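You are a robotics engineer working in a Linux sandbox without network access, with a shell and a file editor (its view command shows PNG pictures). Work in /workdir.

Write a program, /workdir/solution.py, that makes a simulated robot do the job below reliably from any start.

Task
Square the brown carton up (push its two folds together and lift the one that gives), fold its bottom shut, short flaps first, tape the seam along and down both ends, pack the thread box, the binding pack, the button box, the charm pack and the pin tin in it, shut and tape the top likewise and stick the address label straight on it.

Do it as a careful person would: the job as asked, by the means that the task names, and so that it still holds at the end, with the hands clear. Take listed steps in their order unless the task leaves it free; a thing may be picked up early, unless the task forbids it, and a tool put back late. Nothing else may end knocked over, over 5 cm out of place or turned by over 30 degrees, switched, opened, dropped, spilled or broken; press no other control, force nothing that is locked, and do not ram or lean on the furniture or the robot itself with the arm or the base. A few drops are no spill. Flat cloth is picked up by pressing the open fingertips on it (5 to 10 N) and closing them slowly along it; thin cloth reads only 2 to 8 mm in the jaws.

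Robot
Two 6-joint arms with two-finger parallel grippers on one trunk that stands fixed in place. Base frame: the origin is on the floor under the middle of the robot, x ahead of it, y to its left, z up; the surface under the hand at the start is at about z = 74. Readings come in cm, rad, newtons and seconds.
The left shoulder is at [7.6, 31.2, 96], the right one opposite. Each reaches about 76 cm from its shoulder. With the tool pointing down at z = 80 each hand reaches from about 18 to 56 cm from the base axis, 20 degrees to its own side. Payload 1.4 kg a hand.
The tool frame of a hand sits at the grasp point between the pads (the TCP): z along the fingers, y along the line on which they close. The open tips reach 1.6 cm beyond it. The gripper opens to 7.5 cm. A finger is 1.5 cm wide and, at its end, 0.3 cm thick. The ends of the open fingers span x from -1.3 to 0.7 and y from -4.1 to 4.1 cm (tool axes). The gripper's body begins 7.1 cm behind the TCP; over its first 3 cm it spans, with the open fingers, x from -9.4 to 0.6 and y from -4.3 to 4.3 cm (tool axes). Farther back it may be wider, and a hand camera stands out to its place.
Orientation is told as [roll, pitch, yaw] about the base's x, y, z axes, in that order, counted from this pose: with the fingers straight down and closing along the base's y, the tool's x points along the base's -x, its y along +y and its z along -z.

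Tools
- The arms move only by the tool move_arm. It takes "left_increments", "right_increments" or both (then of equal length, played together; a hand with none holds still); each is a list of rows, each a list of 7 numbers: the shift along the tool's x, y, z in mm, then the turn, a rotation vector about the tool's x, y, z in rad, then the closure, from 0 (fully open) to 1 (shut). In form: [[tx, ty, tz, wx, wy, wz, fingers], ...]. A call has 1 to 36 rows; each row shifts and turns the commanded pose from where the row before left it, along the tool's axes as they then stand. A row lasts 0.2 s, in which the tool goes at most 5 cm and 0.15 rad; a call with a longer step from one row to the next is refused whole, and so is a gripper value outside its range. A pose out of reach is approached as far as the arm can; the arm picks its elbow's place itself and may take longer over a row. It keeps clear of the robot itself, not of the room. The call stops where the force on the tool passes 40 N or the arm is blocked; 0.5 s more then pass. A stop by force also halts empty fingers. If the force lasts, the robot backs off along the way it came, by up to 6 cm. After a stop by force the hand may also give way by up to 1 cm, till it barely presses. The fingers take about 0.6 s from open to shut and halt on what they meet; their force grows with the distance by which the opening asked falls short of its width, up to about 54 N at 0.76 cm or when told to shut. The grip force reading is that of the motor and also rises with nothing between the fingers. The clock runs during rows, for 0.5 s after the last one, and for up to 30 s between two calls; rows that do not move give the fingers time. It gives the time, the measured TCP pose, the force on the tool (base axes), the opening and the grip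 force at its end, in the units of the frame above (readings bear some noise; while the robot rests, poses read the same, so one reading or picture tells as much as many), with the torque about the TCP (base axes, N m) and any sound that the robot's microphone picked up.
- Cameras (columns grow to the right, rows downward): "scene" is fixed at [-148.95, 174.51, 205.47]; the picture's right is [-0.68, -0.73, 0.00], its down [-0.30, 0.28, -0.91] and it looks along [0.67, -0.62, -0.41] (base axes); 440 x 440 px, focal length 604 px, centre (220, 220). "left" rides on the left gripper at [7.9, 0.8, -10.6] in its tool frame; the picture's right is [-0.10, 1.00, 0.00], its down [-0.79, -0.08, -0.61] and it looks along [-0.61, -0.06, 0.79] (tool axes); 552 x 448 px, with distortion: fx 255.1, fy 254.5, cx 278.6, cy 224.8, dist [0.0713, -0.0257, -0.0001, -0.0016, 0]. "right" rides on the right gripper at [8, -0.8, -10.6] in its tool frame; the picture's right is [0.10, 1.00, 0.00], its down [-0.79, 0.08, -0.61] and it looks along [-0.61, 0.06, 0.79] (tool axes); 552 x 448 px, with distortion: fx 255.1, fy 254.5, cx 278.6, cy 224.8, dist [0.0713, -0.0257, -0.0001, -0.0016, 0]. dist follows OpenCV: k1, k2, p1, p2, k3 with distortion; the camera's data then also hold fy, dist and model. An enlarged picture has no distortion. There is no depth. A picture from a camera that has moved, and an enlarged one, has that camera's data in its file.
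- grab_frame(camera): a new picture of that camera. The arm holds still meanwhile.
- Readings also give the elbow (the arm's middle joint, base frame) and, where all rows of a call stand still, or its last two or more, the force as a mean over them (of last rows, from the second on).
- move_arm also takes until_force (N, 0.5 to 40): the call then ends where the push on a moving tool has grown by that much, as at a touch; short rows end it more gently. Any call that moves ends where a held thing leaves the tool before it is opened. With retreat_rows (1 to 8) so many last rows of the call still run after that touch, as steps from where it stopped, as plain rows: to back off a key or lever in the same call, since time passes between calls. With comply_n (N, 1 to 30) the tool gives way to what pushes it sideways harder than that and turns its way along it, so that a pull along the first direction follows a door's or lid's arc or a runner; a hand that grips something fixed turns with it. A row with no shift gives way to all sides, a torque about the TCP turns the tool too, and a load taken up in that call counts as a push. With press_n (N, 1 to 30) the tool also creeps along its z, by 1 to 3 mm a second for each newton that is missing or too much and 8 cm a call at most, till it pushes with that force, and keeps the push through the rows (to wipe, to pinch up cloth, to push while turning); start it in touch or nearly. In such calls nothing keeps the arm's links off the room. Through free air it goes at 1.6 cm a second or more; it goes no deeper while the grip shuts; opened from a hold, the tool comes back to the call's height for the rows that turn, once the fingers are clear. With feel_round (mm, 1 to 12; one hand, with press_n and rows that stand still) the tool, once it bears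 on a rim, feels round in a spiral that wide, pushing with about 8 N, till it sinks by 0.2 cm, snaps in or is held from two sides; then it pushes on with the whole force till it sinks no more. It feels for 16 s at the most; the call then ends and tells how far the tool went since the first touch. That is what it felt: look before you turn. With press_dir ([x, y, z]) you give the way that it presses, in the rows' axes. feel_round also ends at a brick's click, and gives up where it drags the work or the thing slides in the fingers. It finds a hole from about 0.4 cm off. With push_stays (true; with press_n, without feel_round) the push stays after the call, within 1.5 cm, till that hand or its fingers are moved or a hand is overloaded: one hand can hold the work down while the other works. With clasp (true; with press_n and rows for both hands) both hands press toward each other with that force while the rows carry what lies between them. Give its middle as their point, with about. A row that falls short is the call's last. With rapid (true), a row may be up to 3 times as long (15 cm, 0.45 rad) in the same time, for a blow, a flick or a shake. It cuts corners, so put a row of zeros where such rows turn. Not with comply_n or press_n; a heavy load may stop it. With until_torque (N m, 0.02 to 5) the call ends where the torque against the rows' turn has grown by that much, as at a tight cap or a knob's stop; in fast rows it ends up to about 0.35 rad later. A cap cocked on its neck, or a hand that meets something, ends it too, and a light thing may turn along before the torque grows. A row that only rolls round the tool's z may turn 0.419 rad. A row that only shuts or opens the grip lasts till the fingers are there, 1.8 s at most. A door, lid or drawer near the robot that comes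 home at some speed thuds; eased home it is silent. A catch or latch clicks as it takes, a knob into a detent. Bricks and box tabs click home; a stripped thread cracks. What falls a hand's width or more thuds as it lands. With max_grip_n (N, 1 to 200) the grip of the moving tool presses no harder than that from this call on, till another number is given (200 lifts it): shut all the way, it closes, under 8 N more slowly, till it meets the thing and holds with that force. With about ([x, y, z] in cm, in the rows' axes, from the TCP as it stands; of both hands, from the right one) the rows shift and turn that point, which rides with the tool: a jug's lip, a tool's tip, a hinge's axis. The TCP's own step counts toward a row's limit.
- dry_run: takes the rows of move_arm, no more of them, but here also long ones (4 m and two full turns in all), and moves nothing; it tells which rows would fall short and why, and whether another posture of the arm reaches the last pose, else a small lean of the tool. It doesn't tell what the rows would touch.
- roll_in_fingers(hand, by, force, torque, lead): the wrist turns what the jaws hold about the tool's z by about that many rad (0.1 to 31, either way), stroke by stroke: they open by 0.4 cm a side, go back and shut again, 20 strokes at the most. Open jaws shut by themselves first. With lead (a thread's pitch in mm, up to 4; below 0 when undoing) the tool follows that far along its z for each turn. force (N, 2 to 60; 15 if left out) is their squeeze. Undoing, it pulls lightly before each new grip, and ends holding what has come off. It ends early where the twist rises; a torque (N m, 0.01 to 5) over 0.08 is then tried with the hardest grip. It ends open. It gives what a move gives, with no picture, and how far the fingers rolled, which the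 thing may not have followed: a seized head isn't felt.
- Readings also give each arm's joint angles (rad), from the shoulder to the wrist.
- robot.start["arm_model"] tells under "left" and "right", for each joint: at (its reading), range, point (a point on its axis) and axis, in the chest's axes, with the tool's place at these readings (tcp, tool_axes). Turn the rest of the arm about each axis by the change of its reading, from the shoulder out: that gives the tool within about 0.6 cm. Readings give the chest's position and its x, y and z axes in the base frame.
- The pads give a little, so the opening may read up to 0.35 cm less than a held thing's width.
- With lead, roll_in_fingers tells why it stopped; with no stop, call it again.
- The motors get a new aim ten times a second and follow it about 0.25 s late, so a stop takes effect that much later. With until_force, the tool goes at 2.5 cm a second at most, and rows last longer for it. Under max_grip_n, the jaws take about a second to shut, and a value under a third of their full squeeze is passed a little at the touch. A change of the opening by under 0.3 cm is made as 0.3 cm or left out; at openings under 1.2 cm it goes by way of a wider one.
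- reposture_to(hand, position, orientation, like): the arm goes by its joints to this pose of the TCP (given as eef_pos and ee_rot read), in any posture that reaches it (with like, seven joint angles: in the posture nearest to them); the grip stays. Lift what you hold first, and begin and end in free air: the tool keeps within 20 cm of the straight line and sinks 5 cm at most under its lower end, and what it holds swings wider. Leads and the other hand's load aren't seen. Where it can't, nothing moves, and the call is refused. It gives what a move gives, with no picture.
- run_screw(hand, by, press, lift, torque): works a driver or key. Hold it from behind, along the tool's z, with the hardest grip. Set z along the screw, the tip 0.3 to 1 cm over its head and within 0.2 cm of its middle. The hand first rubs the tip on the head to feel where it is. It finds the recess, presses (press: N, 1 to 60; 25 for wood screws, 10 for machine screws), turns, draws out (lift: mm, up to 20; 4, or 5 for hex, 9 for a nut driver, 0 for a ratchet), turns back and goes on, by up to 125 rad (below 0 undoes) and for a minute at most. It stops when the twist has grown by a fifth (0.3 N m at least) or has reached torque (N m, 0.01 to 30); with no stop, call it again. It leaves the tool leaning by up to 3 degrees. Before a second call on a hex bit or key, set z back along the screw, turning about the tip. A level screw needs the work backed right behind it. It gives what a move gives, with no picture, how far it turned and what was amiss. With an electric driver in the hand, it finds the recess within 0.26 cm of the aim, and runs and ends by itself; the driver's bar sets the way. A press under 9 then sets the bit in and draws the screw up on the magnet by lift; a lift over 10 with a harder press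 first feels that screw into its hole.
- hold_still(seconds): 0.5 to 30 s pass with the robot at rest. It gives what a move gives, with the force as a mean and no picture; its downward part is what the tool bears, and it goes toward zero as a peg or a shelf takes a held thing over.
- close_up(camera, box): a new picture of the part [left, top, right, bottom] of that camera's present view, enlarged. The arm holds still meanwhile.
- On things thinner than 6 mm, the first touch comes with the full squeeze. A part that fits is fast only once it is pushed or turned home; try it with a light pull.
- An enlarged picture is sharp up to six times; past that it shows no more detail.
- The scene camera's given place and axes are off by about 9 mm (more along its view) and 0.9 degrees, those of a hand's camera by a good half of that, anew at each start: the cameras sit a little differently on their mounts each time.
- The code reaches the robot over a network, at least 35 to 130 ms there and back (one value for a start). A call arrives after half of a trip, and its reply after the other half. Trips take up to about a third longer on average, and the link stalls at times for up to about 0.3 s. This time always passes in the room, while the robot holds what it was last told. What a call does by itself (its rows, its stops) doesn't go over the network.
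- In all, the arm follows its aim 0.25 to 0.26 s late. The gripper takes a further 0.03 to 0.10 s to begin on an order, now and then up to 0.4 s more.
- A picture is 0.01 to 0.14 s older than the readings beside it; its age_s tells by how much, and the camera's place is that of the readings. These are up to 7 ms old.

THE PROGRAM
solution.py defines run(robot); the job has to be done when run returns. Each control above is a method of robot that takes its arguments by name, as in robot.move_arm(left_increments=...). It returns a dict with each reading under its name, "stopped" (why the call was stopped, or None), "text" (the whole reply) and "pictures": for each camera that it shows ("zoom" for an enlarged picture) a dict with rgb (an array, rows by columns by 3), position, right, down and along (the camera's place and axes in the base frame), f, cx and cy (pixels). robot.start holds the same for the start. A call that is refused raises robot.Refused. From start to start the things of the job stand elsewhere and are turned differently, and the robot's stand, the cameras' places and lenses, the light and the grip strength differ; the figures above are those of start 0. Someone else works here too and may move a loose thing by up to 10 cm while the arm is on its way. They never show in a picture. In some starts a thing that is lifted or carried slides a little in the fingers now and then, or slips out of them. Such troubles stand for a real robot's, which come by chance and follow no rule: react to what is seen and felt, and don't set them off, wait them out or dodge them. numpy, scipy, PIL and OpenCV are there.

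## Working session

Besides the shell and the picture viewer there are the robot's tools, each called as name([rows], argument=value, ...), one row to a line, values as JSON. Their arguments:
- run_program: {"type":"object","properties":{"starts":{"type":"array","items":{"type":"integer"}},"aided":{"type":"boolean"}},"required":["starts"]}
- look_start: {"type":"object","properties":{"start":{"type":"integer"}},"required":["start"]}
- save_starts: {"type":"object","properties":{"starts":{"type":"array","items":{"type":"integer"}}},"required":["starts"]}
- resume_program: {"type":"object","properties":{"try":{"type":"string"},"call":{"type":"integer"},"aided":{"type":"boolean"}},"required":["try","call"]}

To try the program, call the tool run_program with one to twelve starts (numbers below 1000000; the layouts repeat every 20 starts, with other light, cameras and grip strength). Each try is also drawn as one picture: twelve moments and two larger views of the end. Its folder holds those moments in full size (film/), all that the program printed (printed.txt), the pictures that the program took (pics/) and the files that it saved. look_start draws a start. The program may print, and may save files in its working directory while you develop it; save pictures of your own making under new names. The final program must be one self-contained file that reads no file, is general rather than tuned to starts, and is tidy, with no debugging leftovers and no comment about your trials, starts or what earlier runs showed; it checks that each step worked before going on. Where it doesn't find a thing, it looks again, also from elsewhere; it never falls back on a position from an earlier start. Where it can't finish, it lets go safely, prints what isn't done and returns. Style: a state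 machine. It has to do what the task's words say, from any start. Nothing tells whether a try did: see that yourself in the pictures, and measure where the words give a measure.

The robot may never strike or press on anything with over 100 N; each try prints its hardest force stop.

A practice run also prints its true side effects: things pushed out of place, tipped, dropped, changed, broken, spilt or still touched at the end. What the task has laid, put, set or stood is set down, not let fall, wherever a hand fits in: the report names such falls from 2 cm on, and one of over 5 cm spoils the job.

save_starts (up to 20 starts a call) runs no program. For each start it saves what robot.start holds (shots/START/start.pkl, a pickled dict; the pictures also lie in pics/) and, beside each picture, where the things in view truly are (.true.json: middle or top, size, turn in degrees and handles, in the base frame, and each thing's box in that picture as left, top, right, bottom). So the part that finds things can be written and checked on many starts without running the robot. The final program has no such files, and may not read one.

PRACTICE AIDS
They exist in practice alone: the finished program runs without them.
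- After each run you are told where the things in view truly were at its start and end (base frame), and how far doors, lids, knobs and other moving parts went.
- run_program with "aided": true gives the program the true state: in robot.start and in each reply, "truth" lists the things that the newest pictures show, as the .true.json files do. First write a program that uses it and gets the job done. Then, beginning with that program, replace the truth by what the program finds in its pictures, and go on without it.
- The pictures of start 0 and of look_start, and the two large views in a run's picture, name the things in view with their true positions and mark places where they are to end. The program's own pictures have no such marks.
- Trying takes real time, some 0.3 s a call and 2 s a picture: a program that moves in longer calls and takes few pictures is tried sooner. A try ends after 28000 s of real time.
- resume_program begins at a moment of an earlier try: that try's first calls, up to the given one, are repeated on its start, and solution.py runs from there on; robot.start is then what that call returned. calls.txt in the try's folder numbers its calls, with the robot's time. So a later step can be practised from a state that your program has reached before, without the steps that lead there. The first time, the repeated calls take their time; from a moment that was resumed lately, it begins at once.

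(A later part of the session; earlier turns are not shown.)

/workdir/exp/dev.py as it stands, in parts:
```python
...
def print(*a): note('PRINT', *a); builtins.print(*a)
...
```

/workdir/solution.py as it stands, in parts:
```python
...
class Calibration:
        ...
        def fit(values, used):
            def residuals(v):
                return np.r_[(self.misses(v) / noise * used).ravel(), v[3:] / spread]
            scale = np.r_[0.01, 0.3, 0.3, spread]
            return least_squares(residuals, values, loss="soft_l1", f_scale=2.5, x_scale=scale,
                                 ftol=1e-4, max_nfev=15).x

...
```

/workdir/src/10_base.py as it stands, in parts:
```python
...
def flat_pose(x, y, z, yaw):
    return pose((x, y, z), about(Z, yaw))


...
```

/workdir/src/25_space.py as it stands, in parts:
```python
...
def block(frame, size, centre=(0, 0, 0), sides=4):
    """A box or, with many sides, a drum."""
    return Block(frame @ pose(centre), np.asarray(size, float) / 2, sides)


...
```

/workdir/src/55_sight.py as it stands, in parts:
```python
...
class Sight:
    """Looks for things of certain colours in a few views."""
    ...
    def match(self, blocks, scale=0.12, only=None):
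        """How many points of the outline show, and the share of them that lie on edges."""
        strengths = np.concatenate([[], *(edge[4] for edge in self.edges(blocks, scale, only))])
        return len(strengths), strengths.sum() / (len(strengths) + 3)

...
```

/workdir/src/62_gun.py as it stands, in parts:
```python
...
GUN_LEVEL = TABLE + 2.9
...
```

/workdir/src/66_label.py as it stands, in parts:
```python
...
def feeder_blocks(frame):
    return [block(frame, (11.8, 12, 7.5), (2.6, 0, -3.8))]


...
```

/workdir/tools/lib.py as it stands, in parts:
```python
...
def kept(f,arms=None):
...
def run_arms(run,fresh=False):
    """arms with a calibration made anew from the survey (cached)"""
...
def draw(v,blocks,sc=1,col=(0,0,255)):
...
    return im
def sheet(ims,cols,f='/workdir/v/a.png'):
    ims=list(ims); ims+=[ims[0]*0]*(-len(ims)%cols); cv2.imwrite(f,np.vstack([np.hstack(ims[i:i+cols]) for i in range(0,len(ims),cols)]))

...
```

```bash
cd /workdir && cat src/64_pack.py src/66_label.py src/90_job.py
```

```text
# ---------------------------------------------------------------- packing

BOARD_TOP = TABLE + 0.6
FLOOR = TABLE + 2 * CARD
RELEASE_ROLL = 14.0


@dataclass
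class Good:
    """One of the things to pack."""
    name: str
    size: tuple
    turns: int          # in how many ways it can be turned without a change
    slot: tuple         # where it is set down: x and y in the carton's frame, and height over its floor
    ahead: float        # how far from its middle the fingertips take it
    pitch: float        # the hand's lean, with which it fits between the flaps there
    shove: float = None  # where its far end is pushed to, to make room

    def blocks(self, frame):
        return [block(frame, self.size)]

    def grip(self):
        """The tool's pose in its frame."""
        height = 0.45 * (1 + np.sin(np.radians(self.pitch))) - self.size[2] / 2
        return tool_at((self.ahead, 0, height), hand_axes(0, self.pitch, 0), FINGERTIP)

    def spheres(self):
        half = np.array(self.size) / 2 - 1
        return np.array([(*(half * (a, b, -1)), 1) for a in (-1, 0, 1) for b in (-1, 1)])


GOODS = (Good("thread box", (9.2, 5.0, 3.1), 2, (-0.2, 3.3, 0), 3.6, 16, -3.2),
         Good("binding pack", (9.5, 4.5, 2.0), 2, (0.0, -3.3, 0), 3.8, 16, -2.4),
         Good("button box", (6.8, 4.2, 2.6), 2, (-7.4, -3.3, 0), -0.9, 34),
         Good("charm pack", (5.6, 5.6, 2.4), 4, (-1.6, -3.0, 2.0), 2.2, 16),
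         Good("pin tin", (5.4, 5.4, 2.3), 24, (-7.0, 3.1, 0), 0.0, 35))
ENTRY = ((22, 40, -5, 0), (18.5, 34, -5.3, 0), (12.5, 28, -6, 0), (10, 27, -5.9, 0), (7.5, 27, -5.5, 0.3))


def best_grasp(rig, good, frame):
    """The tool pose that takes a thing with most room to spare."""
    hand, options = rig.left, []
    for spin, lean in product(np.arange(good.turns) * 360 / good.turns, (0, 8, -8, 16, -16)):
        tool = frame @ pose(axes=about(Z, spin) @ about(X, lean)) @ good.grip()
        tool = shifted(tool, 2.4 * abs(np.sin(np.radians(lean))) * Z)
        reach = min(hand.solve(shifted(tool, rise * Z))[1] for rise in (0, 7))
        if reach > 0.03:
            room = rig.clearance(hand, shifted(tool, 0.8 * Z), JAW, skip=(good.name,))
            options.append((min(room, 0.8) + 4 * min(reach, 0.25) - 0.03 * abs(lean) - 0.002 * abs(wrap(heading(tool) - 90)),
                            room, tool))
    if not options or max(options, key=lambda option: option[0])[1] < -0.3:
        raise Trouble("the hand cannot get at the " + good.name)
    return max(options, key=lambda option: option[0])[2]


def take_good(rig, good, tool):
    hand = rig.left
    rig.move({hand: tool}, speed=7)
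    rig.grip({hand: 0}, max_grip_n=30)
    note(good.name, hand.opening)
    if abs(hand.opening - good.size[1]) > 0.5:
        raise Trouble("the hand missed the " + good.name)
    del rig.things[good.name]
    hand.hold(good.name, carried(inverse(good.grip()), good.spheres()))
    rig.move({hand: shifted(tool, 6 * Z)}, speed=8)


def put_good(rig, good, carton):
    """Threads the hand in between the flaps, sets the thing down in its slot, and pushes it on if it has to."""
    hand, frame = rig.left, carton.frame
    floor, roll = FLOOR - frame[2, 3], RELEASE_ROLL * np.sign(good.slot[1])

    def inside(height, pitch, along, aside, opening=None):
        axes = frame[:3, :3] @ about(X, roll * aside) @ hand_axes(180, pitch, 0)
        return touch(frame, (along, aside * good.slot[1], floor + height), axes, opening=opening)

    def behind(height, along, aside=1.0, opening=None):
        pitch = np.interp(along, (-8.2, -7.2, -6.45, -5.2, -3.75), (42, 38, 33, 25, 16))
        return inside(height, pitch, along, aside, opening)

    rise = good.slot[2] + good.size[2] / 2 + good.size[1] / 2 * np.sin(np.radians(RELEASE_ROLL))
    down = frame @ pose((*good.slot[:2], floor + rise), about(X, roll) @ about(Z, 180)) @ good.grip()
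    above = shifted(down, (3.6 - good.slot[2]) * Z)
    rig.go({hand: inside(*ENTRY[0])})
    rig.move({hand: [inside(*step) for step in ENTRY[1:]] + [above]}, speed=8, spin=25, rest=1)
    rig.move({hand: down}, speed=5, rest=1)
    note("down", hand.miss(), hand.opening)
    hand.hold(None)
    rig.grip({hand: good.size[1] + 0.9})
    if good.shove is not None:
        height = good.size[2] - 1.2
        rig.move({hand: [above, behind(height + 2.4, -6, 0.9, 3.5), behind(height + 2.4, -8, 0.9, 2)]}, speed=7)
        rig.move({hand: behind(height, -8)}, speed=5)
        rig.move({hand: [behind(height, along) for along in (-6, good.shove - 1.4)]}, speed=4, rest=1)
        above = shifted(hand.goal, 2.5 * Z)
    rig.move({hand: [above] + [inside(*step, 3.5) for step in ENTRY[::-1]]}, speed=10, spin=25)


# ---------------------------------------------------------------- the label

# Its frame lies in its middle, with x pointing away from the end that overhangs the feeder.
LABEL_SIZE, LABEL_LEVEL = (11.4, 7.6, 0.02), TABLE + 7.5
LABEL_PINCH = -4.3
LABEL_ON_CARTON = flat_pose(0, 3.9, LONG_HINGE + CARD / 2, 180)   # beside the seam


def feeder_blocks(frame):
    return [block(frame, (11.8, 12, 7.5), (2.6, 0, -3.8))]


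def pinch(frame, swing, along=LABEL_PINCH, rise=0.0, back=0.0):
    """The tool's pose with one finger under the label and one over it; the arm is swung aside by so many degrees."""
    axes = about(Z, swing) @ about(Y, 22) @ np.array([-Y, -Z, X]).T
    return frame @ tool_at((along, 0, rise) - back * about(Z, swing) @ X, axes, FINGERTIP)


def take_label(rig, frame):
    """Pinches the label's free end and peels it off; returns the swing of the grip."""
    hand = rig.right

    def room(swing):
        return min(min(rig.clearance(hand, pinch(frame, swing, back=back), 3, skip=("feeder",)), 2.0) for back in (0, 4))

    swing = max((0, 6, -6, 12, -12, 18), key=room)
    rig.go({hand: Way(pinch(frame, swing, back=4.2), 3)})
    rig.move({hand: pinch(frame, swing)}, speed=4, rest=1)
    rig.grip({hand: 0})
    rig.move({hand: [pinch(frame, swing, rise=9), pinch(frame, swing, rise=12, back=1.5)]}, speed=4)
    note("label", swing, hand.opening)
    hand.hold("label", np.vstack([beads((x, 0, 2), (x, 2.5, 11.5), 1, 5) for x in (-3.3, -0.3, 2.7)]))
    return swing


def on_label(frame, x, y, rise, force=0.0):
    return touch(frame, (x, y, rise), frame[:3, :3] @ hand_axes(80, -13, -18), -force * Z, 0)


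def lay_label(rig, frame, swing):
    """Sets the label's far end down first, and lets go of the near end while the left hand holds it."""
    left, right = rig.arms
    free = LABEL_SIZE[0] / 2 - LABEL_PINCH + 0.25

    def held(degrees):
        return pinch(frame, swing, LABEL_SIZE[0] / 2 - free * np.cos(np.radians(degrees)), free * np.sin(np.radians(degrees)))

    rig.go({right: shifted(held(35), 4 * Z)}, speed=12)
    for degrees in (35, 25, 12, 3.5):
        rig.move({right: held(degrees)}, speed=3, rest=1)
    right.hold(None)
    rig.go({left: on_label(frame, 2, 0, 3)})
    rig.move({left: [on_label(frame, 2, 0, 0.3), on_label(frame, 2, 0, 0.3, 10)]}, speed=4)
    rig.move({right: Way(held(4), 1.2)}, rest=2)
    rig.move({right: [pinch(frame, swing, rise=1, back=1), pinch(frame, swing, rise=1, back=5)]}, speed=3)
    rig.move({right: pinch(frame, swing, rise=5, back=8)})
    lift_off(rig, [left])
    rig.go({arm: rest_pose(arm) for arm in rig.arms})


def press_label(rig, frame):
    """Dabs the label down all over; rubbing it would drag the carton along."""
    spots = [(x, y * (-1) ** row) for row, x in enumerate(np.linspace(4.7, -4.7, 6)) for y in (-2.5, 0, 2.5)]
    rig.go({rig.left: on_label(frame, *spots[0], 3)})
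    rig.move({rig.left: [on_label(frame, *spot, rise, force) for spot in spots
                         for rise, force in ((1.3, 0), (0.3, 8), (0.3, 8), (1.3, 0))]}, speed=6)
    lift_off(rig, [rig.left])


# ---------------------------------------------------------------- the job

SURVEY = ((33, 28, 96, 0, 0, 0), (38, 16, 92, -45, 5, 10), (46, 22, 93, -70, 15, -10), (45, 36, 89, -10, 5, -20),
          (36, 42, 88, 50, 15, 10), (30, 32, 90, 60, 25, -20), (32, 20, 95, 10, 0, -10))  # of the left hand: place, lean
PARTS = ("square the carton", "shut and tape its bottom", "pack it", "shut and tape its top", "stick the label on",
         "put the gun back")
SQUARING, BOTTOM, PACKING, TOP, LABELLING, TIDYING, FINISHED = range(7)


class Job:
    """The state machine. Each state is a method that does one step and returns the next state."""

    def __init__(self, robot):
        self.rig = Rig(robot)
        self.part = SQUARING
        self.carton = self.gun = self.gun_home = self.label = None
        self.goods = {}                # where those lie that are still to be packed
        self.visits = Counter()

    def run(self):
        state = self.survey
        while state is not None:
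            key = self.part, len(self.goods), state.__name__
            self.visits[key] += 1
            note("STATE", *key, self.visits[key])
            if self.visits[key] > (30 if state == self.inspect else 4):
                return self.give_up()
            try:
                state = state()
            except Trouble as trouble:
                print("Trouble in %s: %s." % (state.__name__, trouble))
                return self.give_up()

    def give_up(self):
        print("Not done:", "; ".join(PARTS[self.part:]))

    # ------------------------------------------------------------ looking

    def expect(self, carton):
        self.carton = carton
        self.rig.things["carton"] = carton.blocks()

    def look_at(self, arm, point, distance, swing=0.0):
        """A picture from above a point."""
        offset = point - arm.base
        yaw = np.degrees(np.arctan2(offset[1], offset[0])) + swing
        for pitch in (10, 25, 40):
            tool = tool_at(point, hand_axes(yaw, pitch, 0), (0, 0, distance))
            if arm.solve(tool)[1] > 0.12 and self.rig.clearance(arm, tool, JAW) > 1.5:
                break
        self.rig.go({arm: Way(tool, JAW)})
        return self.rig.look(arm)

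    def find_gun(self):
        view = self.look_at(self.rig.right, self.gun[:3, 3], 15)
        self.gun = find_gun([view], self.gun)
        self.rig.things["gun"] = gun_blocks(self.gun)

    def note_good(self, good, frame):
        self.goods[good.name] = frame
        self.rig.things[good.name] = good.blocks(frame)

    # ------------------------------------------------------------ states

    def survey(self):
        rig, views = self.rig, []
        for x, y, z, yaw, pitch, roll in SURVEY:
            rig.move({arm: pose((x, y if arm.side > 0 else -8 - y, z), hand_axes(yaw * arm.side, pitch, roll * arm.side))
                      for arm in rig.arms}, speed=22, spin=40)
            views += [rig.look(arm) for arm in rig.arms]
        counts = rig.calibration.solve(views)
        note("cal", counts, rig.calibration.mat)
        for view in views:
            rig.calibration.refresh(view)
        for arm in rig.arms:
            arm.goal = arm.now()
        self.expect(find_carton(views, Carton(FLAT_PLACE, True, FLAT_SHEAR)))
        self.gun = self.gun_home = find_gun(views, None)
        self.label = find_label(views, None)
        rig.things.update(gun=gun_blocks(self.gun), feeder=feeder_blocks(self.label))
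        for good in GOODS:
            self.note_good(good, find_good(views, good, None))
        return self.park_gun

    def park_gun(self):
        self.find_gun()
        take_gun(self.rig, self.gun, FOREHAND)
        lay_gun(self.rig, GUN_PARK, FOREHAND)
        self.gun = GUN_PARK
        return self.inspect

    def inspect(self):
        """Looks at the carton and picks the step that it needs next."""
        rig, carton = self.rig, self.carton
        height = TABLE + (32 if carton.depth > 10 and not carton.lying else 27)
        rig.go({arm: Way(pose((33, carton.place[1] + 15.5 * arm.side, height), hand_axes(-52 * arm.side, 25, 0)), JAW)
                for arm in rig.arms})
        self.expect(find_carton([rig.look(arm) for arm in rig.arms], carton))
        carton = self.carton
        if carton.lying:
            if self.part == SQUARING and carton.shear > 60 and not carton.near(FLAT_PLACE, 1.5, 4):
                return self.align
            if carton.shear > 12 and self.part <= BOTTOM:
                return self.square
            self.part = max(self.part, BOTTOM)
            return self.stand
        if self.part == PACKING:
            if carton.depth > 10:
                return self.turn_over
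            return self.pack if carton.near(PACKING_PLACE, 1.3, 5) else self.move_carton
        if self.part == LABELLING:
            return self.stick_label if carton.near(LABEL_PLACE, 2.5, 8) else self.align
        if self.part == TIDYING:
            return self.return_gun
        if not carton.near(TAPING_PLACE, *((1.2, 4) if max(carton.flaps) < 15 else (3.5, 10))):
            return self.move_carton
        if min(carton.flaps[:2]) < 79 and max(carton.flaps[2:]) < 15:
            return self.fold_short
        if min(carton.flaps[2:]) < 38:
            return self.fold_long
        return self.tape if carton.place[0] > TAPING_PLACE[0] - 1.8 else self.move_carton

    def align(self):
        self.expect(drag(self.rig, self.carton, FLAT_PLACE if self.carton.lying else LABEL_PLACE))
        return self.inspect

    def square(self):
        self.expect(square_up(self.rig, self.carton))
        return self.inspect

    def stand(self):
        self.expect(stand_up(self.rig, self.carton, PACKING_PLACE if self.part == PACKING else TAPING_PLACE))
        return self.inspect

    def move_carton(self):
        self.expect(shift(self.rig, self.carton, PACKING_PLACE if self.part == PACKING else TAPING_PLACE))
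        return self.inspect

    def fold_short(self):
        self.expect(fold_short_flaps(self.rig, self.carton))
        return self.inspect

    def fold_long(self):
        for arm, flap in zip(self.rig.arms, (3, 2)):
            if self.carton.flaps[flap] < 38:
                self.expect(fold_long_flap(self.rig, self.carton, arm))
        return self.inspect

    def tape(self):
        rig = self.rig
        self.find_gun()
        take_gun(rig, self.gun, BACKHAND)
        taping = Taping(rig, self.carton)
        taping.shut_flaps()
        self.expect(self.carton.but(flaps=SHUT))
        taping.far_half()
        taping.near_half()
        taping.cut()
        rig.go({rig.left: rest_pose(rig.left)})
        lay_gun(rig, GUN_PARK, BACKHAND)
        self.gun = GUN_PARK
        self.part += 1
        return self.inspect

    def turn_over(self):
        self.expect(lay_over(self.rig, self.carton))
        return self.inspect

    def pack(self):
        rig, hand = self.rig, self.rig.left
        good = next(good for good in GOODS if good.name in self.goods)
        rig.go({rig.right: rest_pose(rig.right)})
        for _ in range(3):
            known = self.goods[good.name]
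            rig.go({hand: Way(shifted(best_grasp(rig, good, known), 7 * Z), JAW)})
            self.note_good(good, find_good([rig.look(hand)], good, known))
            if gap(known, self.goods[good.name])[0] < 1.5:
                break
        tool = best_grasp(rig, good, self.goods[good.name])
        rig.go({hand: Way(shifted(tool, 5 * Z), JAW)})
        take_good(rig, good, tool)
        put_good(rig, good, self.carton)
        del self.goods[good.name]
        if self.goods:
            return self.pack
        self.part = TOP
        return self.inspect

    def stick_label(self):
        rig = self.rig
        rig.go({rig.left: rest_pose(rig.left)})
        self.label = find_label([self.look_at(rig.right, self.label[:3, 3], 13)], self.label)
        swing = take_label(rig, self.label)
        self.label = self.carton.frame @ LABEL_ON_CARTON
        lay_label(rig, self.label, swing)
        press_label(rig, self.label)
        self.part = TIDYING
        return self.inspect

    def return_gun(self):
        self.find_gun()
        take_gun(self.rig, self.gun, FOREHAND)
        lay_gun(self.rig, self.gun_home, FOREHAND)
        self.rig.go({arm: Way(rest_pose(arm), JAW) for arm in self.rig.arms})
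        self.part = FINISHED
        return None


def run(robot):
    Job(robot).run()
```

```bash
cd /workdir && cat exp/dev.py exp/truth.py exp/p1.py tools/b.sh tools/build.py tools/dry.py tools/lib.py tools/kv.py tools/last.sh; cat /tmp/t5.py
```

```text
# ======== dev helpers
import builtins, pickle, os, time
np.set_printoptions(precision=2, suppress=True, linewidth=220)
STATES = "park_gun inspect align square stand move_carton fold_short fold_long tape turn_over pack stick_label return_gun".split()
DRY = globals().get('DRY', False); DEV = {'shot': 0, 'truth': {}, 'rig': None}
def fmt(a):
    if isinstance(a, (float, np.floating)): return '%.2f' % a
    if isinstance(a, (tuple, list, np.ndarray)) and len(a) and all(isinstance(x, (int, float, np.number)) for x in a): return '(' + ' '.join('%.4g' % round(float(x), 2) for x in a) + ')'
    return str(a)
def note(*a):
    r = DEV['rig'] and DEV['rig'].robot
    with open('log.txt', 'a') as f: builtins.print(*(['%d' % r.n] if r else []), *map(fmt, a), file=f)
def print(*a): note('PRINT', *a); builtins.print(*a)
class Spy:
    def __init__(s, robot): s._r = robot; s.start = robot.start; s.Refused = robot.Refused; s.n = 0; s.last = robot.start
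    def __getattr__(s, name):
        f = getattr(s._r, name)
        def call(**k):
            r = f(**k); s.n += 1
            if r.get('truth') and r.get('pictures'): s.truth = {t['name']: t for t in r['truth']}; DEV['truth'].update(s.truth)
            if 'time_s' in r: s.last = r
            for line in r['text'].split('\n'):
                if line != 'heard: rip' and any(w in line for w in ('sound', 'heard', 'short', 'stopped', 'left the', 'slid', 'reach')): note('   !', line[:250])
            return r
        return call
_rig_init = Rig.__init__
def rig_init(self, robot):
    _rig_init(self, Spy(robot)); DEV['rig'] = self; DEV['scene'] = robot.start['pictures']['scene']
    DEV['truth'].update({t['name']: t for t in robot.start.get('truth') or []})
Rig.__init__ = rig_init
_look = Rig.look
def look(self, arm):
    if DRY: return None
    self.robot.truth = {}; v = _look(self, arm); v.truth = self.robot.truth; v.call = self.robot.n; v.tool = arm.now(); return v
Rig.look = look
def keep(kind, views, **more):
    if DRY: return
    os.makedirs('k', exist_ok=True); out = []
    for v in views:
        d = {k: x for k, x in v.__dict__.items() if k not in ('arm', 'rgb') and not k.startswith('_') and k not in ('tones', 'features', 'hidden')}; d['side'] = v.arm.side; d['png'] = cv2.imencode('.png', v.rgb)[1]; out.append(d)
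    pickle.dump(dict(views=out, **more), open('k/%03d_%s.pkl' % (DEV['rig'].robot.n, kind), 'wb'))
def shot(tag, centre=(42, -9, 84), size=24):
    if DRY: return
    v = View(DEV['scene']); c = np.array(centre, float); uv = v.project(c); h = min(220, max(37, v.focal[0] * size / np.linalg.norm(c - v.eye))); uv = np.clip(uv, h, 440 - h)
    r = DEV['rig'].robot.close_up(camera='scene', box=[int(uv[0] - h), int(uv[1] - h), int(uv[0] + h), int(uv[1] + h)])
    os.makedirs('s', exist_ok=True); cv2.imwrite('s/%03d_%s.png' % (DEV['rig'].robot.n, tag), r['pictures']['zoom']['rgb'][..., ::-1])
def seen(views):
    T = {}
    for v in views: T.update(getattr(v, 'truth', None) or {})
    return T
def true_carton(T, guess):
    """(Carton, residual) that fits the truth's plates, in the symmetry nearest to the guess"""
    P = {n[13:] or 'front wall': t for n, t in T.items() if n.startswith('brown carton') and 'inside' not in n}
    if len(P) < 3: return None, 99
    best = None; wall = next((t['now'] if 'back' not in n else 180 - t['now'] for n, t in P.items() if n.endswith('wall') and 'now' in t), 90 - abs(guess.shear))
    for names, sign in ((('left', 'right', 'front', 'back'), 1), (('right', 'left', 'back', 'front'), 1), (('right', 'left', 'front', 'back'), -1), (('left', 'right', 'back', 'front'), -1)):
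        ends = ('bottom', 'top')[::sign]; fl = [[P.get('%s %s flap' % (n, e), {}).get('now', g) for n, g in zip(names, gs)] for e, gs in zip(ends, (guess.flaps, guess.under))]
        keys = ['%s wall' % n for n in names] + ['%s %s flap' % (n, e) for e in ends for n in names]; idx = [i for i, k in enumerate(keys) if k in P]; C = np.array([P[keys[i]]['centre'] for i in idx])
        for lying in (guess.lying, not guess.lying):
            make = lambda p: Carton(p, lying, sign * (90 - wall), *fl)
            B = np.array([b[0][:3, 3] for b in make((0, 0, 0)).blocks()])[idx]; b, c = B - B.mean(0), C - C.mean(0)
            a = np.degrees(np.arctan2(np.sum(b[:, 0] * c[:, 1] - b[:, 1] * c[:, 0]), np.sum(b[:, :2] * c[:, :2]))); t = C.mean(0) - about(Z, a) @ B.mean(0)
            res = np.abs(B @ about(Z, a).T + (t[0], t[1], 0) - C).max(); a = guess.place[2] + wrap(a - guess.place[2])
            cost = res + abs(a - guess.place[2]) / 100 + np.abs(np.array(fl[1]) - guess.under).max() / 100
            if best is None or cost < best[0]: best = (cost, make((t[0], t[1], a)), res)
    return best[1], best[2]
def tell(c): return '%s %s sh %.0f fl %s un %s' % ('lying' if c.lying else 'stands', fmt(c.place), c.shear, fmt(c.flaps.round()), fmt(c.under.round()))
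def true_flat(t, guess, turns=1, offset=0):
    a = t['yaw'] + offset
    if guess is not None: a = heading(guess) + wrap(a - heading(guess), 360 / turns)
    return flat_pose(*t['centre'], a)
_travel = Rig.travel
def travel_dev(self, arm, way, speed):
    t0 = time.process_time(); ok = _travel(self, arm, way, speed); dt = time.process_time() - t0
    if not ok:
        def parts(tool):
            tool = arm.eased(tool, way.point); S = body(arm, tool, arm.opening)
            if S is None: return 'unreachable'
            o = self.other(arm); B = body(o, o.eased(o.goal, o.point), o.opening)
            D = {k: round(float(distance_to_blocks(S, b)), 1) for k, b in {**self.things, 'room': FURNITURE}.items()}
            return {k: d for k, d in D.items() if d < 3}, B is not None and round(float(distance_between(S, B)), 1)
        note('   no way', arm.name, '%.1fs' % dt, 'from', parts(arm.goal), 'to', parts(way.tool))
    return ok
Rig.travel = travel_dev
def checkpoint(job):
    if DRY: return
    rig = job.rig; st = dict(arms=[a.__dict__ for a in rig.arms], things=rig.things, mat=rig.calibration.mat, scene=DEV['scene'] | {'rgb': np.zeros((440, 440, 3), np.uint8)}, n=rig.robot.n, truth=DEV['truth'],
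        job={k: (v.__dict__ if isinstance(v, Carton) else v) for k, v in job.__dict__.items() if k != 'rig'})
    os.makedirs('cp', exist_ok=True); pickle.dump(st, open('cp/%d.pkl' % rig.robot.n, 'wb'))
def resume(robot):
    import base64, zlib
    st = pickle.loads(zlib.decompress(base64.b64decode(STATE))); rig = Rig.__new__(Rig); rig.robot = Spy(robot); rig.robot.n = st['n']; DEV.update(truth=st['truth'], rig=rig, scene=st['scene'])
    rig.left, rig.right = rig.arms = Arm.__new__(Arm), Arm.__new__(Arm)
    for a, d in zip(rig.arms, st['arms']): a.__dict__.update(d)
    rig.calibration = Calibration(rig.arms); rig.calibration.mat = st['mat']; rig.calibration.settled = True; rig.things = st['things']; rig.random = np.random.default_rng(0)
    if DRY: robot.cmd = {a.name: a.command for a in rig.arms}; robot.op = {a.name: a.opening for a in rig.arms}
    job = Job.__new__(Job); job.__dict__.update(st['job']); job.rig = rig; job.carton = Carton.__new__(Carton); job.carton.__dict__.update(st['job']['carton']); return job
def wrap_state(name):
    f = getattr(Job, name)
    def state(self):
        if name != 'survey': checkpoint(self)
        return f(self)
    state.__name__ = name; setattr(Job, name, state)
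for _n in STATES: wrap_state(_n)
def find_carton(views, expected):
    if DRY: return expected.but(place=DEV.get('place', expected.place)) if len(views) > 2 else expected
    c, res = true_carton(seen(views), expected)
    if res > 1: shot('odd'); c, res = true_carton({**seen(views), **DEV['rig'].robot.truth}, expected)
    keep('carton', views, guess=expected.__dict__, true=c.__dict__, res=res); note('carton', tell(c), 'res', res, 'off', c.place - expected.place)
    if res > 2: raise Trouble('carton odd')
    return c.but(under=expected.under)
def find_flat(kind, name, views, expected, turns, offset):
    t = (None if DRY else seen(views).get(name))
    if t is None: note('unseen', name); t = DEV['truth'][name]
    if DRY and expected is not None: return expected
    f = true_flat(t, expected, turns, offset); keep(kind, views if len(views) < 5 else [], guess=expected, true=f, name=name)
    note(name, f[:3, 3], heading(f), 'tilt', t['tilt'], *(() if expected is None else ('off', f[:3, 3] - expected[:3, 3], wrap(heading(f) - heading(expected))))); return f
def find_gun(views, expected): return find_flat('gun', 'red tape gun', views, expected, 1, 0)
def find_label(views, expected): return find_flat('label', 'address label', views, expected, 1, 90)
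def find_good(views, good, expected): return find_flat('good', good.name, views, expected, good.turns, 0)
def spy_on(tag, arm, name, own):
    """look and log where a held thing is in the hand"""
    if DRY: return
    v = DEV['rig'].look(arm); t = v.truth.get(name); keep(tag, [v], name=name, own=own)
    if t: F = arm.now() @ own; note('   held', tag, name, 'off', F[:3, :3].T @ (np.array(t['centre']) - F[:3, 3]), 'tilt', t['tilt'], 'yaw', wrap(t['yaw'] - heading(F), 90), arm.opening)
_take_good = take_good
def take_good(rig, good, tool): _take_good(rig, good, tool); spy_on('lifted', rig.left, good.name, inverse(good.grip()))
_put_good = put_good
def put_good(rig, good, carton):
    go0 = rig.go
    def go(*a, **k): go0(*a, **k); spy_on('entry', rig.left, good.name, inverse(good.grip()))
    rig.go = go
    try: _put_good(rig, good, carton)
    finally: del rig.go
    if DRY: return
    v = rig.look(rig.left); keep('inside', [v], carton=carton.__dict__, name=good.name); c, res = true_carton(v.truth, carton); K = (c if res < 1 else carton).frame
    note('   inside', *[g.name.split()[0] + fmt(np.r_[apply(inverse(K), t['centre']), wrap(t['yaw'] - heading(K), 180), t['tilt']].round(1)) for g in GOODS for t in [v.truth.get(g.name)] if t and t['centre'][1] < 4], 'moved', K[:3, 3] - carton.frame[:3, 3])
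_take_gun = take_gun
def take_gun(rig, frame, grip): _take_gun(rig, frame, grip); spy_on('gunup', rig.right, 'red tape gun', inverse(grip))
_lay_gun = lay_gun
def lay_gun(rig, frame, grip):
    go0 = rig.go
    def go(*a, **k): go0(*a, **k); spy_on('gundown', rig.right, 'red tape gun', inverse(grip))
    rig.go = go
    try: _lay_gun(rig, frame, grip)
    finally: del rig.go
_press_label = press_label
def press_label(rig, frame):
    _press_label(rig, frame)
    if DRY: return
    shot('label', frame[:3, 3], 16); t = DEV['truth']['address label']; note('   label', apply(inverse(frame), t['centre']), wrap(t['yaw'] + 90 - heading(frame)), t['foot_top_z'])
exec(open('/workdir/tools/lib.py').read())
for run in sys.argv[1:]:
    t0=time.time(); A=run_arms(run,True); cal=A[0].cal; print(run,'yaw %.2f'%np.degrees(cal.mat[0]),cal.mat[1:]%SQUARE,'%.1fs'%(time.time()-t0))
    d=kept(sorted(glob.glob(run+'/k/*carton.pkl'))[0],A); g,t=carton_of(d['guess']),carton_of(d['true'])
    L=[v for f in sorted(glob.glob(run+'/k/*.pkl'))[1:] for v in kept(f,A)['views'] if v.grid is not None]
    for a in A:
        c,q=fit_carton(Sight([v for v in d['views'] if v.arm is a],BROWN),g,14,48); M=np.abs([cal.miss(v) for v in L if v.arm is a] or np.zeros((1,6)))
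        print('  ',a.name,'carton err',c.place-t.place,'q %.2f'%q[1],'joints',np.degrees(a.offsets).round(1),'mount',a.mount[3:],'seat',np.degrees(a.errors[12:14]),a.errors[15:],'later',np.median(M[:,3:],0),np.degrees(np.median(M[:,:3],0)))
#!/bin/bash
cd /workdir && python3 tools/build.py "$@" && python3 tools/dry.py > /tmp/dry.txt 2>&1; grep WARN /tmp/dry.txt | cut -c1-200 | tail -${N:-12}; grep -v WARN /tmp/dry.txt | grep -vE '^ +[~^]+$' | grep -E -A1 'in run|^Trouble|Error|dry ok' | cut -c1-220 | tail -5
import sys,glob,re,os,base64,zlib
src=''.join(open(f).read() for f in sorted(glob.glob('/workdir/src/*.py')))
extra=sys.argv[1:]
if extra: src+=''.join(open(f).read() for f in ['/workdir/exp/dev.py']+extra)
else: src=re.sub(r'(?m)^ *note\(.*\n','',src)
src=src.rstrip()+'\n'
if os.environ.get('CP'):
    run,n=os.environ['CP'].split(':'); f=glob.glob(f'/workdir/runs/{run}*/cp/{n}.pkl')[0]
    src+='\nSTATE=%r\n'%base64.b64encode(zlib.compress(open(f,'rb').read()))
compile(src,'solution.py','exec')
open('/workdir/solution.py','w').write(src)
"""kinematics-only run of solution.py"""
import glob,json,pickle,sys,os,numpy as np
os.makedirs('/tmp/dry',exist_ok=True); os.chdir('/tmp/dry')
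if os.path.exists('log.txt'): os.remove('log.txt')
G={'DRY':True}; exec(compile(open('/workdir/solution.py').read(),'solution.py','exec'),G); G['DRY']=True
from scipy.spatial.transform import Rotation
class Fake:
    class Refused(Exception): pass
    def __init__(s):
        n=os.environ.get('S','16'); s.start=pickle.load(open(f'/workdir/shots/{n}/start.pkl','rb')); s.start['truth']=[t for k in('13',n) for f in glob.glob(f'/workdir/shots/{k}/pics/*.true.json') for t in json.load(open(f))['things']]; s.arms={n:G['Arm'](n,s.start) for n in('left','right')}
        s.cmd={n:a.read for n,a in s.arms.items()}; s.op={n:7.5 for n in s.arms}; s.t=0; s.worst={}
    def reply(s):
        r={'text':'','stopped':None,'time_s':round(s.t,1),'pictures':{}}
        for n,a in s.arms.items():
            q,m=a.solve(s.cmd[n]); r[n+'_joint angles']=np.insert(q,2,0); r[n+'_eef_pos']=s.cmd[n][:3,3]
            r[n+'_ee_rot']=Rotation.from_matrix(s.cmd[n][:3,:3]@G['DOWN']).as_euler('xyz'); r[n+'_opening']=s.op[n]; r[n+'_wrist_force']=[0,0,0]; r[n+'_grasp_force']=0; r[n+'_torque']=[0,0,0]
        return r
    def move_arm(s,**k):
        for n in s.arms:
            for row in k.get(n+'_increments',[]):
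                s.cmd[n]=s.cmd[n]@G['pose'](np.array(row[:3])/10,G['turn'](row[3:6])); s.op[n]=7.5*(1-row[6])
        s.t+=0.5+0.2*max(len(k.get(n+'_increments',[])) for n in s.arms); return s.reply()
    def hold_still(s,seconds): s.t+=seconds; return s.reply()
rows0=G['Rig'].rows; SEEN={}
def rows(self,arm,ways,counts):
    r=rows0(self,arm,ways,counts); SEEN[arm.name]=r[1]; return r
G['Rig'].rows=rows; move0=G['Rig'].move
def move(self,paths,*a,**k):
    SEEN.clear(); before={x.name:(None,x.goal,None,x.closure) for x in self.arms}; r=move0(self,paths,*a,**k); n=max(len(v) for v in SEEN.values()); w={}
    room={**{k:v for k,v in self.things.items() if k!='carton' and sys._getframe(1).f_code.co_name!='grip' and k not in sys._getframe(1).f_code.co_name.replace('label','feeder') and 'good' not in sys._getframe(1).f_code.co_name},'plate':G['FURNITURE'][1:3],'board':G['FURNITURE'][3:]}
    for i in range(n):
        S={}
        for x in self.arms:
            st=SEEN[x.name][i] if x.name in SEEN else before[x.name]; E=x.eased(st[1],x.point); S[x.name]=G['body'](x,E,7.5*(1-st[3])); m=(6-np.degrees(G['gap'](E,st[1])[1]))/10
            if x.name in SEEN:
                w[x.name+' eased6']=min(w.get(x.name+' eased6',9),m*10)
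                if S[x.name] is not None:
                    for key,b in room.items(): w[x.name+' '+key]=min(w.get(x.name+' '+key,9),G['distance_to_blocks'](S[x.name],b))
                    if 'carton' in self.things and sys._getframe(1).f_code.co_name=='travel':
                        T=S[x.name]; T=T[np.linalg.norm(T[:,:3]-st[1][:3,3],axis=1)>5.5]; w[x.name+' carton']=min(w.get(x.name+' carton',9),G['distance_to_blocks'](T,self.things['carton'])+.4)
        if all(v is not None for v in S.values()): w['arms']=min(w.get('arms',9),G['distance_between'](S['left'],S['right'])-.5)
    bad={k:round(float(v),1) for k,v in w.items() if v<0.6}
    if bad:
        import traceback; print('WARN',[(f.name,f.lineno) for f in traceback.extract_stack()[:-1] if f.filename=='solution.py'][-2:],bad)
    return r
G['Rig'].move=move
now0=G['Arm'].now; G['Arm'].now=lambda a: a.goal if hasattr(a,'goal') else now0(a)
G['Calibration'].solve=lambda s,v:[7,7]; G['Calibration'].refresh=lambda s,v:None
grip0=G['Rig'].grip
def grip(self,o,**k):
    r=grip0(self,o,**k); import inspect; fr=inspect.stack()[1]
    if fr.function=='take_gun': self.right.opening=2.2
    if fr.function=='take_good': self.left.opening=fr.frame.f_locals['good'].size[1]
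    return r
G['Rig'].grip=grip
f=Fake()
if 'true_carton' in G: G['DEV']['place']=G['true_carton']({t['name']:t for fn in glob.glob('/workdir/shots/%s/pics/*.true.json'%os.environ.get('S','16')) for t in json.load(open(fn))['things']},G['Carton'](G['FLAT_PLACE'],True,88))[0].place
G['run'](f); print('dry ok, t=%.0f'%f.t)
import glob,pickle,sys,os,time,json
for _f in sorted(glob.glob('/workdir/src/*.py')): exec(compile(open(_f).read(),_f,'exec'))
np.set_printoptions(precision=2,suppress=True,linewidth=220)
def start(s): return pickle.load(open(f'/workdir/shots/{s}/start.pkl','rb'))
def loadview(f):
    v=View.__new__(View); v.__dict__.update(pickle.load(open(f,'rb'))); return v
def ortho(v,x0,x1,y0,y1,z,res=30,grid=1):
    xs=np.arange(x0,x1,1/res); ys=np.arange(y1,y0,-1/res); P=np.stack([*np.meshgrid(xs,ys),np.full((len(ys),len(xs)),z)],-1)
    uv=v.project(P).astype(np.float32); im=cv2.remap(v.rgb,uv[...,0],uv[...,1],cv2.INTER_CUBIC)[...,::-1].copy()
    for x in np.arange(np.ceil(x0),x1,grid):
        cv2.putText(im,'%g'%x,(int((x-x0)*res)-8,12),0,.35,(0,255,255))
        for y in np.arange(np.ceil(y0),y1,grid): cv2.circle(im,(int(round((x-x0)*res)),int(round((y1-y)*res))),1,(0,255,255),-1)
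    for y in np.arange(np.ceil(y0),y1,grid): cv2.putText(im,'%g'%y,(0,int((y1-y)*res)+4),0,.35,(0,255,255))
    return im
def lastrun(): return max(glob.glob('/workdir/runs/*/'),key=os.path.getmtime)
def probe(arm,tool,op=0,blocks=()):
    q,m=arm.solve(tool); S=body(arm,tool,op)
    return f'{arm.name[0]} q{q} m{m:.2f}'+('' if S is None else f' furn {distance_to_blocks(S,FURNITURE):.1f}'+''.join(f' {distance_to_blocks(S,b):.1f}' for b in blocks))
def plane(v,F,u0,u1,w0,w1,res=30,axes=(0,1),off=0):
    us=np.arange(u0,u1,1/res); ws=np.arange(w1,w0,-1/res); U,W=np.meshgrid(us,ws); P=np.full(U.shape+(3,),float(off)); P[...,axes[0]]=U; P[...,axes[1]]=W
    uv=v.project(apply(F,P)).astype(np.float32); im=cv2.remap(v.rgb,uv[...,0],uv[...,1],cv2.INTER_CUBIC)[...,::-1].copy()
    for x in np.arange(np.ceil(u0),u1):
        cv2.putText(im,'%g'%x,(int((x-u0)*res)-8,12),0,.35,(0,255,255))
        for y in np.arange(np.ceil(w0),w1): cv2.circle(im,(int(round((x-u0)*res)),int(round((w1-y)*res))),1,(255,255,0),-1)
    for y in np.arange(np.ceil(w0),w1): cv2.putText(im,'%g'%y,(0,int((w1-y)*res)+4),0,.35,(0,255,255))
    return im
def kept(f,arms=None):
    d=pickle.load(open(f,'rb')); out=[]
    for e in d['views']:
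        v=View.__new__(View); v.__dict__.update(e); v.rgb=cv2.imdecode(v.png,1)
        if arms:
            v.arm=arms[0 if v.side>0 else 1]
            if hasattr(v.arm,'cal'): v.arm.cal.refresh(v)
        out.append(v)
    d['views']=out; return d
def arms_of(run):
    st=pickle.load(open(min(glob.glob(run+'/cp/*.pkl'),key=lambda f:int(os.path.basename(f)[:-4])),'rb')); A=[]
    for d in st['arms']: a=Arm.__new__(Arm); a.__dict__.update(d); A.append(a)
    return A,st['mat']

def run_arms(run,fresh=False):
    """arms with a calibration made anew from the survey (cached)"""
    f=run+'/cal.pkl'; A,mat=arms_of(run); cal=Calibration(A)
    if os.path.exists(f) and not fresh:
        E,C,cal.mat=pickle.load(open(f,'rb')); cal.settled=True
        for a,e,c in zip(A,E,C): a.adjust(e); a.mat_colour=c
    else:
        for a in A: a.adjust(np.zeros(18))
        cal.mat=np.array([mat[0],0,0]); V=kept(sorted(glob.glob(run+'/k/*carton.pkl'))[0],A)['views']; ok=cal.settle(V)
        if not ok: print('NOT SETTLED',run)
        pickle.dump(([a.errors for a in A],[a.mat_colour for a in A],cal.mat),open(f,'wb'))
    for a in A: a.cal=cal
    return A
def draw(v,blocks,sc=1,col=(0,0,255)):
    im=cv2.resize(v.rgb[...,::-1],None,fx=sc,fy=sc,interpolation=cv2.INTER_CUBIC); P=contour(v,blocks)[0]
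    for p in (v.project(outline(blocks)[P])+.5)*sc: cv2.circle(im,(int(p[0]),int(p[1])),1,col,-1)
    return im
def sheet(ims,cols,f='/workdir/v/a.png'):
    ims=list(ims); ims+=[ims[0]*0]*(-len(ims)%cols); cv2.imwrite(f,np.vstack([np.hstack(ims[i:i+cols]) for i in range(0,len(ims),cols)]))

def carton_of(d): c=Carton.__new__(Carton); c.__dict__.update(d); return c
def tell(c): return '%s %s sh %.0f fl %s'%('L' if c.lying else 'S',c.place.round(1),c.shear,c.flaps.round())
# kv.py cols scale files[:index] -> v/a.png
exec(open('/workdir/tools/lib.py').read())
cols,sc=int(sys.argv[1]),float(sys.argv[2]); ims=[]
for a in sys.argv[3:]:
    f,_,i=a.partition(':'); V=kept(f)['views']
    for k,v in enumerate(V):
        if i and str(k) not in i.split(','): continue
        im=cv2.resize(v.rgb[:380,:,::-1],None,fx=sc,fy=sc,interpolation=cv2.INTER_AREA); cv2.putText(im,'%s %s:%d'%(f.split('/')[-3][4:],os.path.basename(f)[:-4],k),(2,10),0,.38,(0,255,255)); ims.append(im)
ims+=[ims[0]*0]*(-len(ims)%cols)
cv2.imwrite('/workdir/v/a.png',np.vstack([np.hstack(ims[i:i+cols]) for i in range(0,len(ims),cols)]))
#!/bin/bash
# usage: last.sh [cols scale] : show log of the last run and montage of its shots
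D=$(ls -td /workdir/runs/*/ | head -1); echo $D
cut -c1-${W:-260} $D/log.txt | ${FILTER:-cat}; tail -5 $D/printed.txt
ls $D/s/*.png >/dev/null 2>&1 && python3 /workdir/tools/mont.py /workdir/v/a.png ${1:-5} ${2:-0.8} $(ls $D/s/*.png)
exec(open('/workdir/tools/lib.py').read())
ims=[]
for s in sys.argv[1:]:
    run=f'/workdir/runs/060_start{s}'; A=run_arms(run)
    for k,f in enumerate(sorted(glob.glob(run+'/k/*carton.pkl'))):
        d=kept(f,A); g,t=carton_of(d['guess']),carton_of(d['true']); t0=time.time()
        c,q=fit_carton(Sight(d['views'],BROWN),g,*((14,48) if k==0 else (12,32)))
        print(s,os.path.basename(f)[:3],tell(t),'| err',c.place-t.place,'sh %.0f'%(c.shear-t.shear),(c.flaps-t.flaps).round(),'q %d %.2f'%q,'%.1fs'%(time.time()-t0))
        if k>1: ims+=[cv2.resize(draw(v,c.blocks())[:330,60:500],None,fx=.87,fy=.87) for v in d['views']]
sheet(ims[:16],4)
```

```bash
cd /workdir && ls runs/060_start16/k/ | tr '\n' ' ' && python3 tools/kv.py 4 0.72 runs/060_start9/k/021_carton.pkl
```

```text
021_carton.pkl 021_good.pkl 021_gun.pkl 021_label.pkl 023_gun.pkl 029_gunup.pkl 031_gundown.pkl 040_carton.pkl 058_carton.pkl 073_carton.pkl 095_carton.pkl 136_carton.pkl 138_gun.pkl 144_gunup.pkl 187_gundown.pkl 197_carton.pkl 212_carton.pkl 228_carton.pkl 231_good.pkl 236_lifted.pkl 238_entry.pkl 246_inside.pkl 250_good.pkl 252_good.pkl 257_lifted.pkl 259_entry.pkl 267_inside.pkl 271_good.pkl 276_lifted.pkl 278_entry.pkl 283_inside.pkl 287_good.pkl 292_lifted.pkl 294_entry.pkl 299_inside.pkl 304_good.pkl 309_lifted.pkl 311_entry.pkl 316_inside.pkl 321_carton.pkl 334_carton.pkl 356_carton.pkl 404_carton.pkl 406_gun.pkl 412_gunup.pkl 454_gundown.pkl 464_carton.pkl 481_carton.pkl 484_label.pkl 522_carton.pkl 524_gun.pkl 530_gunup.pkl 532_gundown.pkl 
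```

View /workdir/v/a.png

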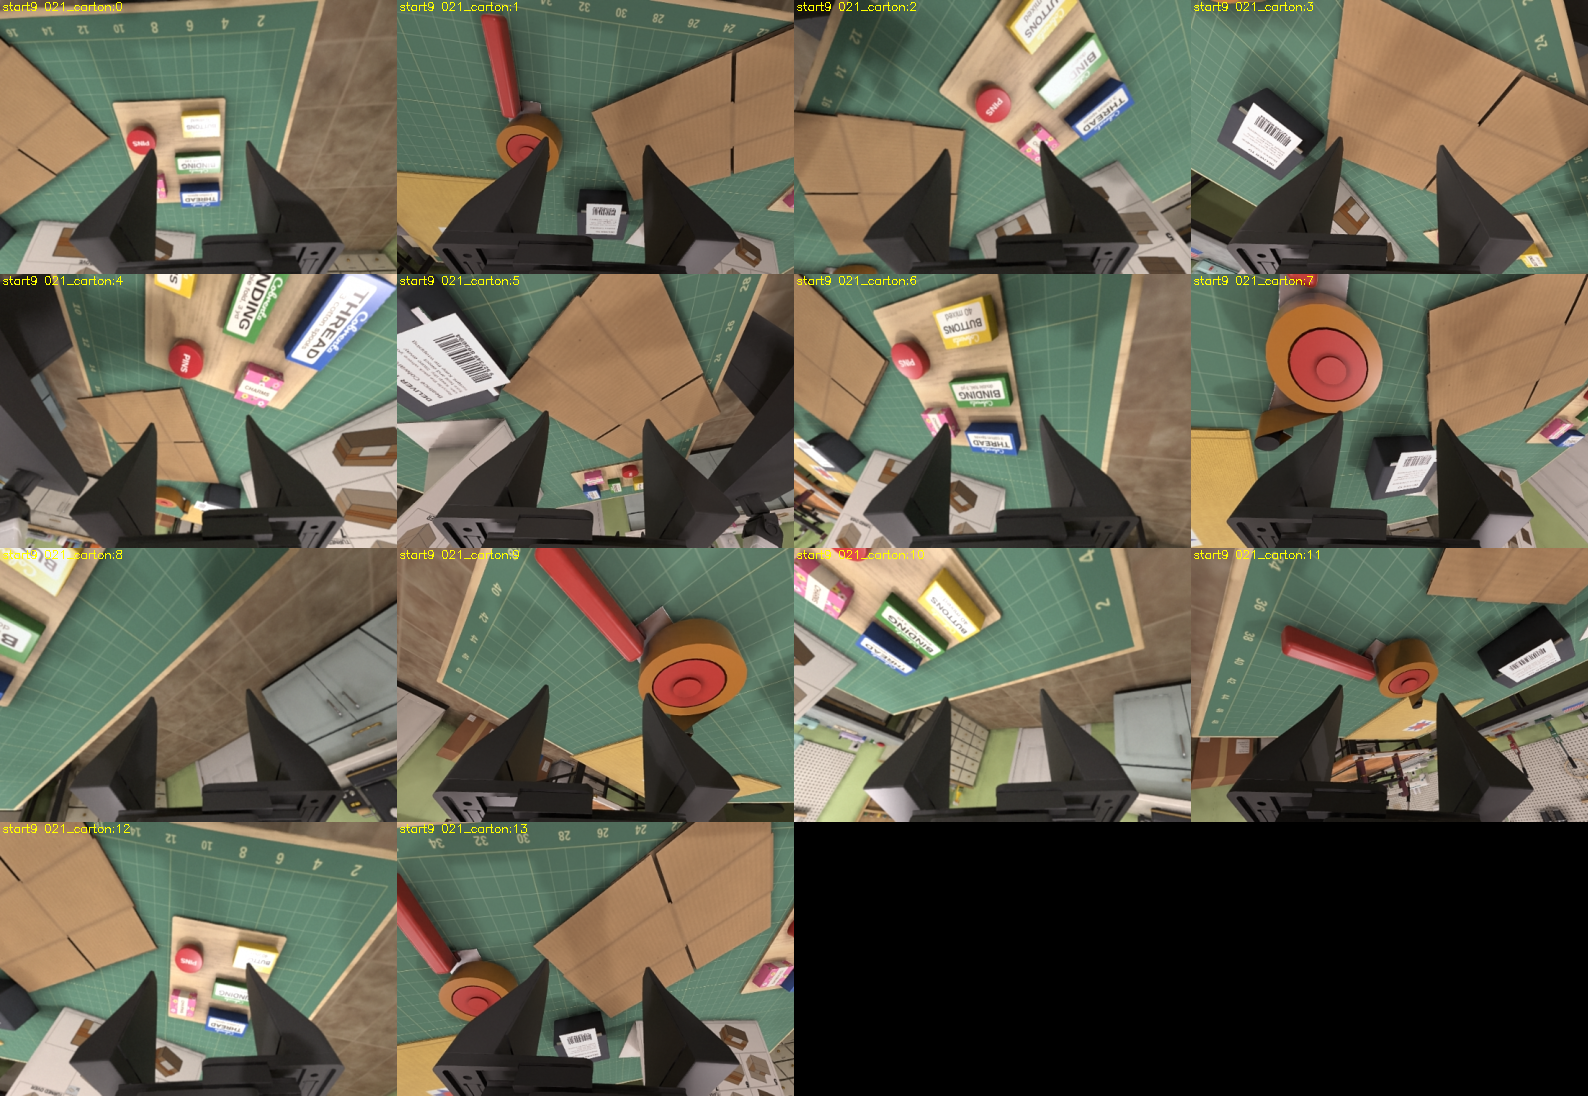

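```bash
cd /workdir && cat > /tmp/t6.py <<'EOF'
exec(open('/workdir/tools/lib.py').read())
ims=[]
for s in (16,5,9,2):
    run=f'/workdir/runs/060_start{s}'; A=run_arms(run)
    V=kept(run+'/k/021_carton.pkl',A)['views']; T={}
    for v in V: T.update(v.truth)
    if s==16: print({n:(t['centre'],t.get('size'),t.get('yaw')) for n,t in T.items() if 'carton' not in n})
    g=T['red tape gun']; 
    def gun(v):
        F=flat_pose(v[0],v[1],GUN_LEVEL,v[2])
        return [block(F,(v[3],v[4],v[5]),(-15.35+v[3]/2,-1.75,v[6])), block(F,(v[7],v[7],v[8]),(v[9],v[10],v[11]),24)]
    S=Sight(V,{'red':1,'tape':1}); v=[*g['centre'][:2],g['yaw'],13,2.2,3.8,0,10.7,4.8,3.6,.9,0]
    v=S.fit(gun,v,[1,1,5]+[.001]*9)
    v=S.fit(gun,v,[.3,.3,1]+[.3]*9,(.3,.2,.15,.1,.1,.1,.1)); print(s,'gun',v[:3]-(*g['centre'][:2],g['yaw']),v[3:],S.match(gun(v)))
    if s==9: ims+=[draw(V[i],gun(v),col=(255,255,0))[:380] for i in (7,9,11)]
    l=T['address label']
    def lab(v): return [block(flat_pose(v[0],v[1],v[3],v[2]),(v[4],v[5],.02))]
    S=Sight(V,{'white':1}); v=S.fit(lab,[*l['centre'][:2],l['yaw']+90,81.5,11.4,7.6],[1,1,5,.3,.01,.01]); v=S.fit(lab,v,[.3,.3,2,.3,.3,.3],(.2,.15,.1,.1)); print('  label',v[:4]-(*l['centre'][:2],l['yaw']+90,0),v[4:],S.match(lab(v)))
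    if s==9: ims+=[draw(V[i],lab(v)+feeder_blocks(flat_pose(v[0],v[1],v[3],v[2])),col=(0,0,255))[:380] for i in (3,5,11)]
sheet(ims,3)
EOF
python3 /tmp/t6.py
```

```text
{'thread box': ([56.0, 25.0, 76.1], [9.2, 5.0, 3.1], -90.0), 'binding pack': ([47.0, 25.0, 75.6], [9.5, 4.5, 2.0], -90.0), 'button box': ([38.0, 26.0, 75.9], [6.8, 4.2, 2.6], -90.0), 'charm pack': ([53.0, 14.3, 75.8], [5.6, 5.6, 2.4], -90.0), 'pin tin': ([41.0, 14.5, 75.7], [5.4, 5.4, 2.3], -90.0), 'address label': ([59.9, -31.0, 81.5], [7.6, 11.4, 0.0], -90.0), 'red tape gun': ([44.9, -47.0, 76.9], [30.7, 12.5, 5.8], 0.0), 'order board': ([47.0, 20.5, 74.3], [20.0, 26.0, 0.6], -90.0), 'label feeder': ([62.5, -31.0, 77.7], [12.0, 11.8, 7.5], -90.0)}Traceback (most recent call last):
  File "/tmp/t6.py", line 14, in <module>
    v=S.fit(gun,v,[.3,.3,1]+[.3]*9,(.3,.2,.15,.1,.1,.1,.1)); print(s,'gun',v[:3]-(*g['centre'][:2],g['yaw']),v[3:],S.match(gun(v)))
  File "/workdir/src/55_sight.py", line 145, in fit
    nudged = np.array([outline(shape(values + 0.01 * step)) for step in (0 * spread, *np.diag(spread))])
ValueError: setting an array element with a sequence. The requested array has an inhomogeneous shape after 1 dimensions. The detected shape was (13,) + inhomogeneous part.
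```

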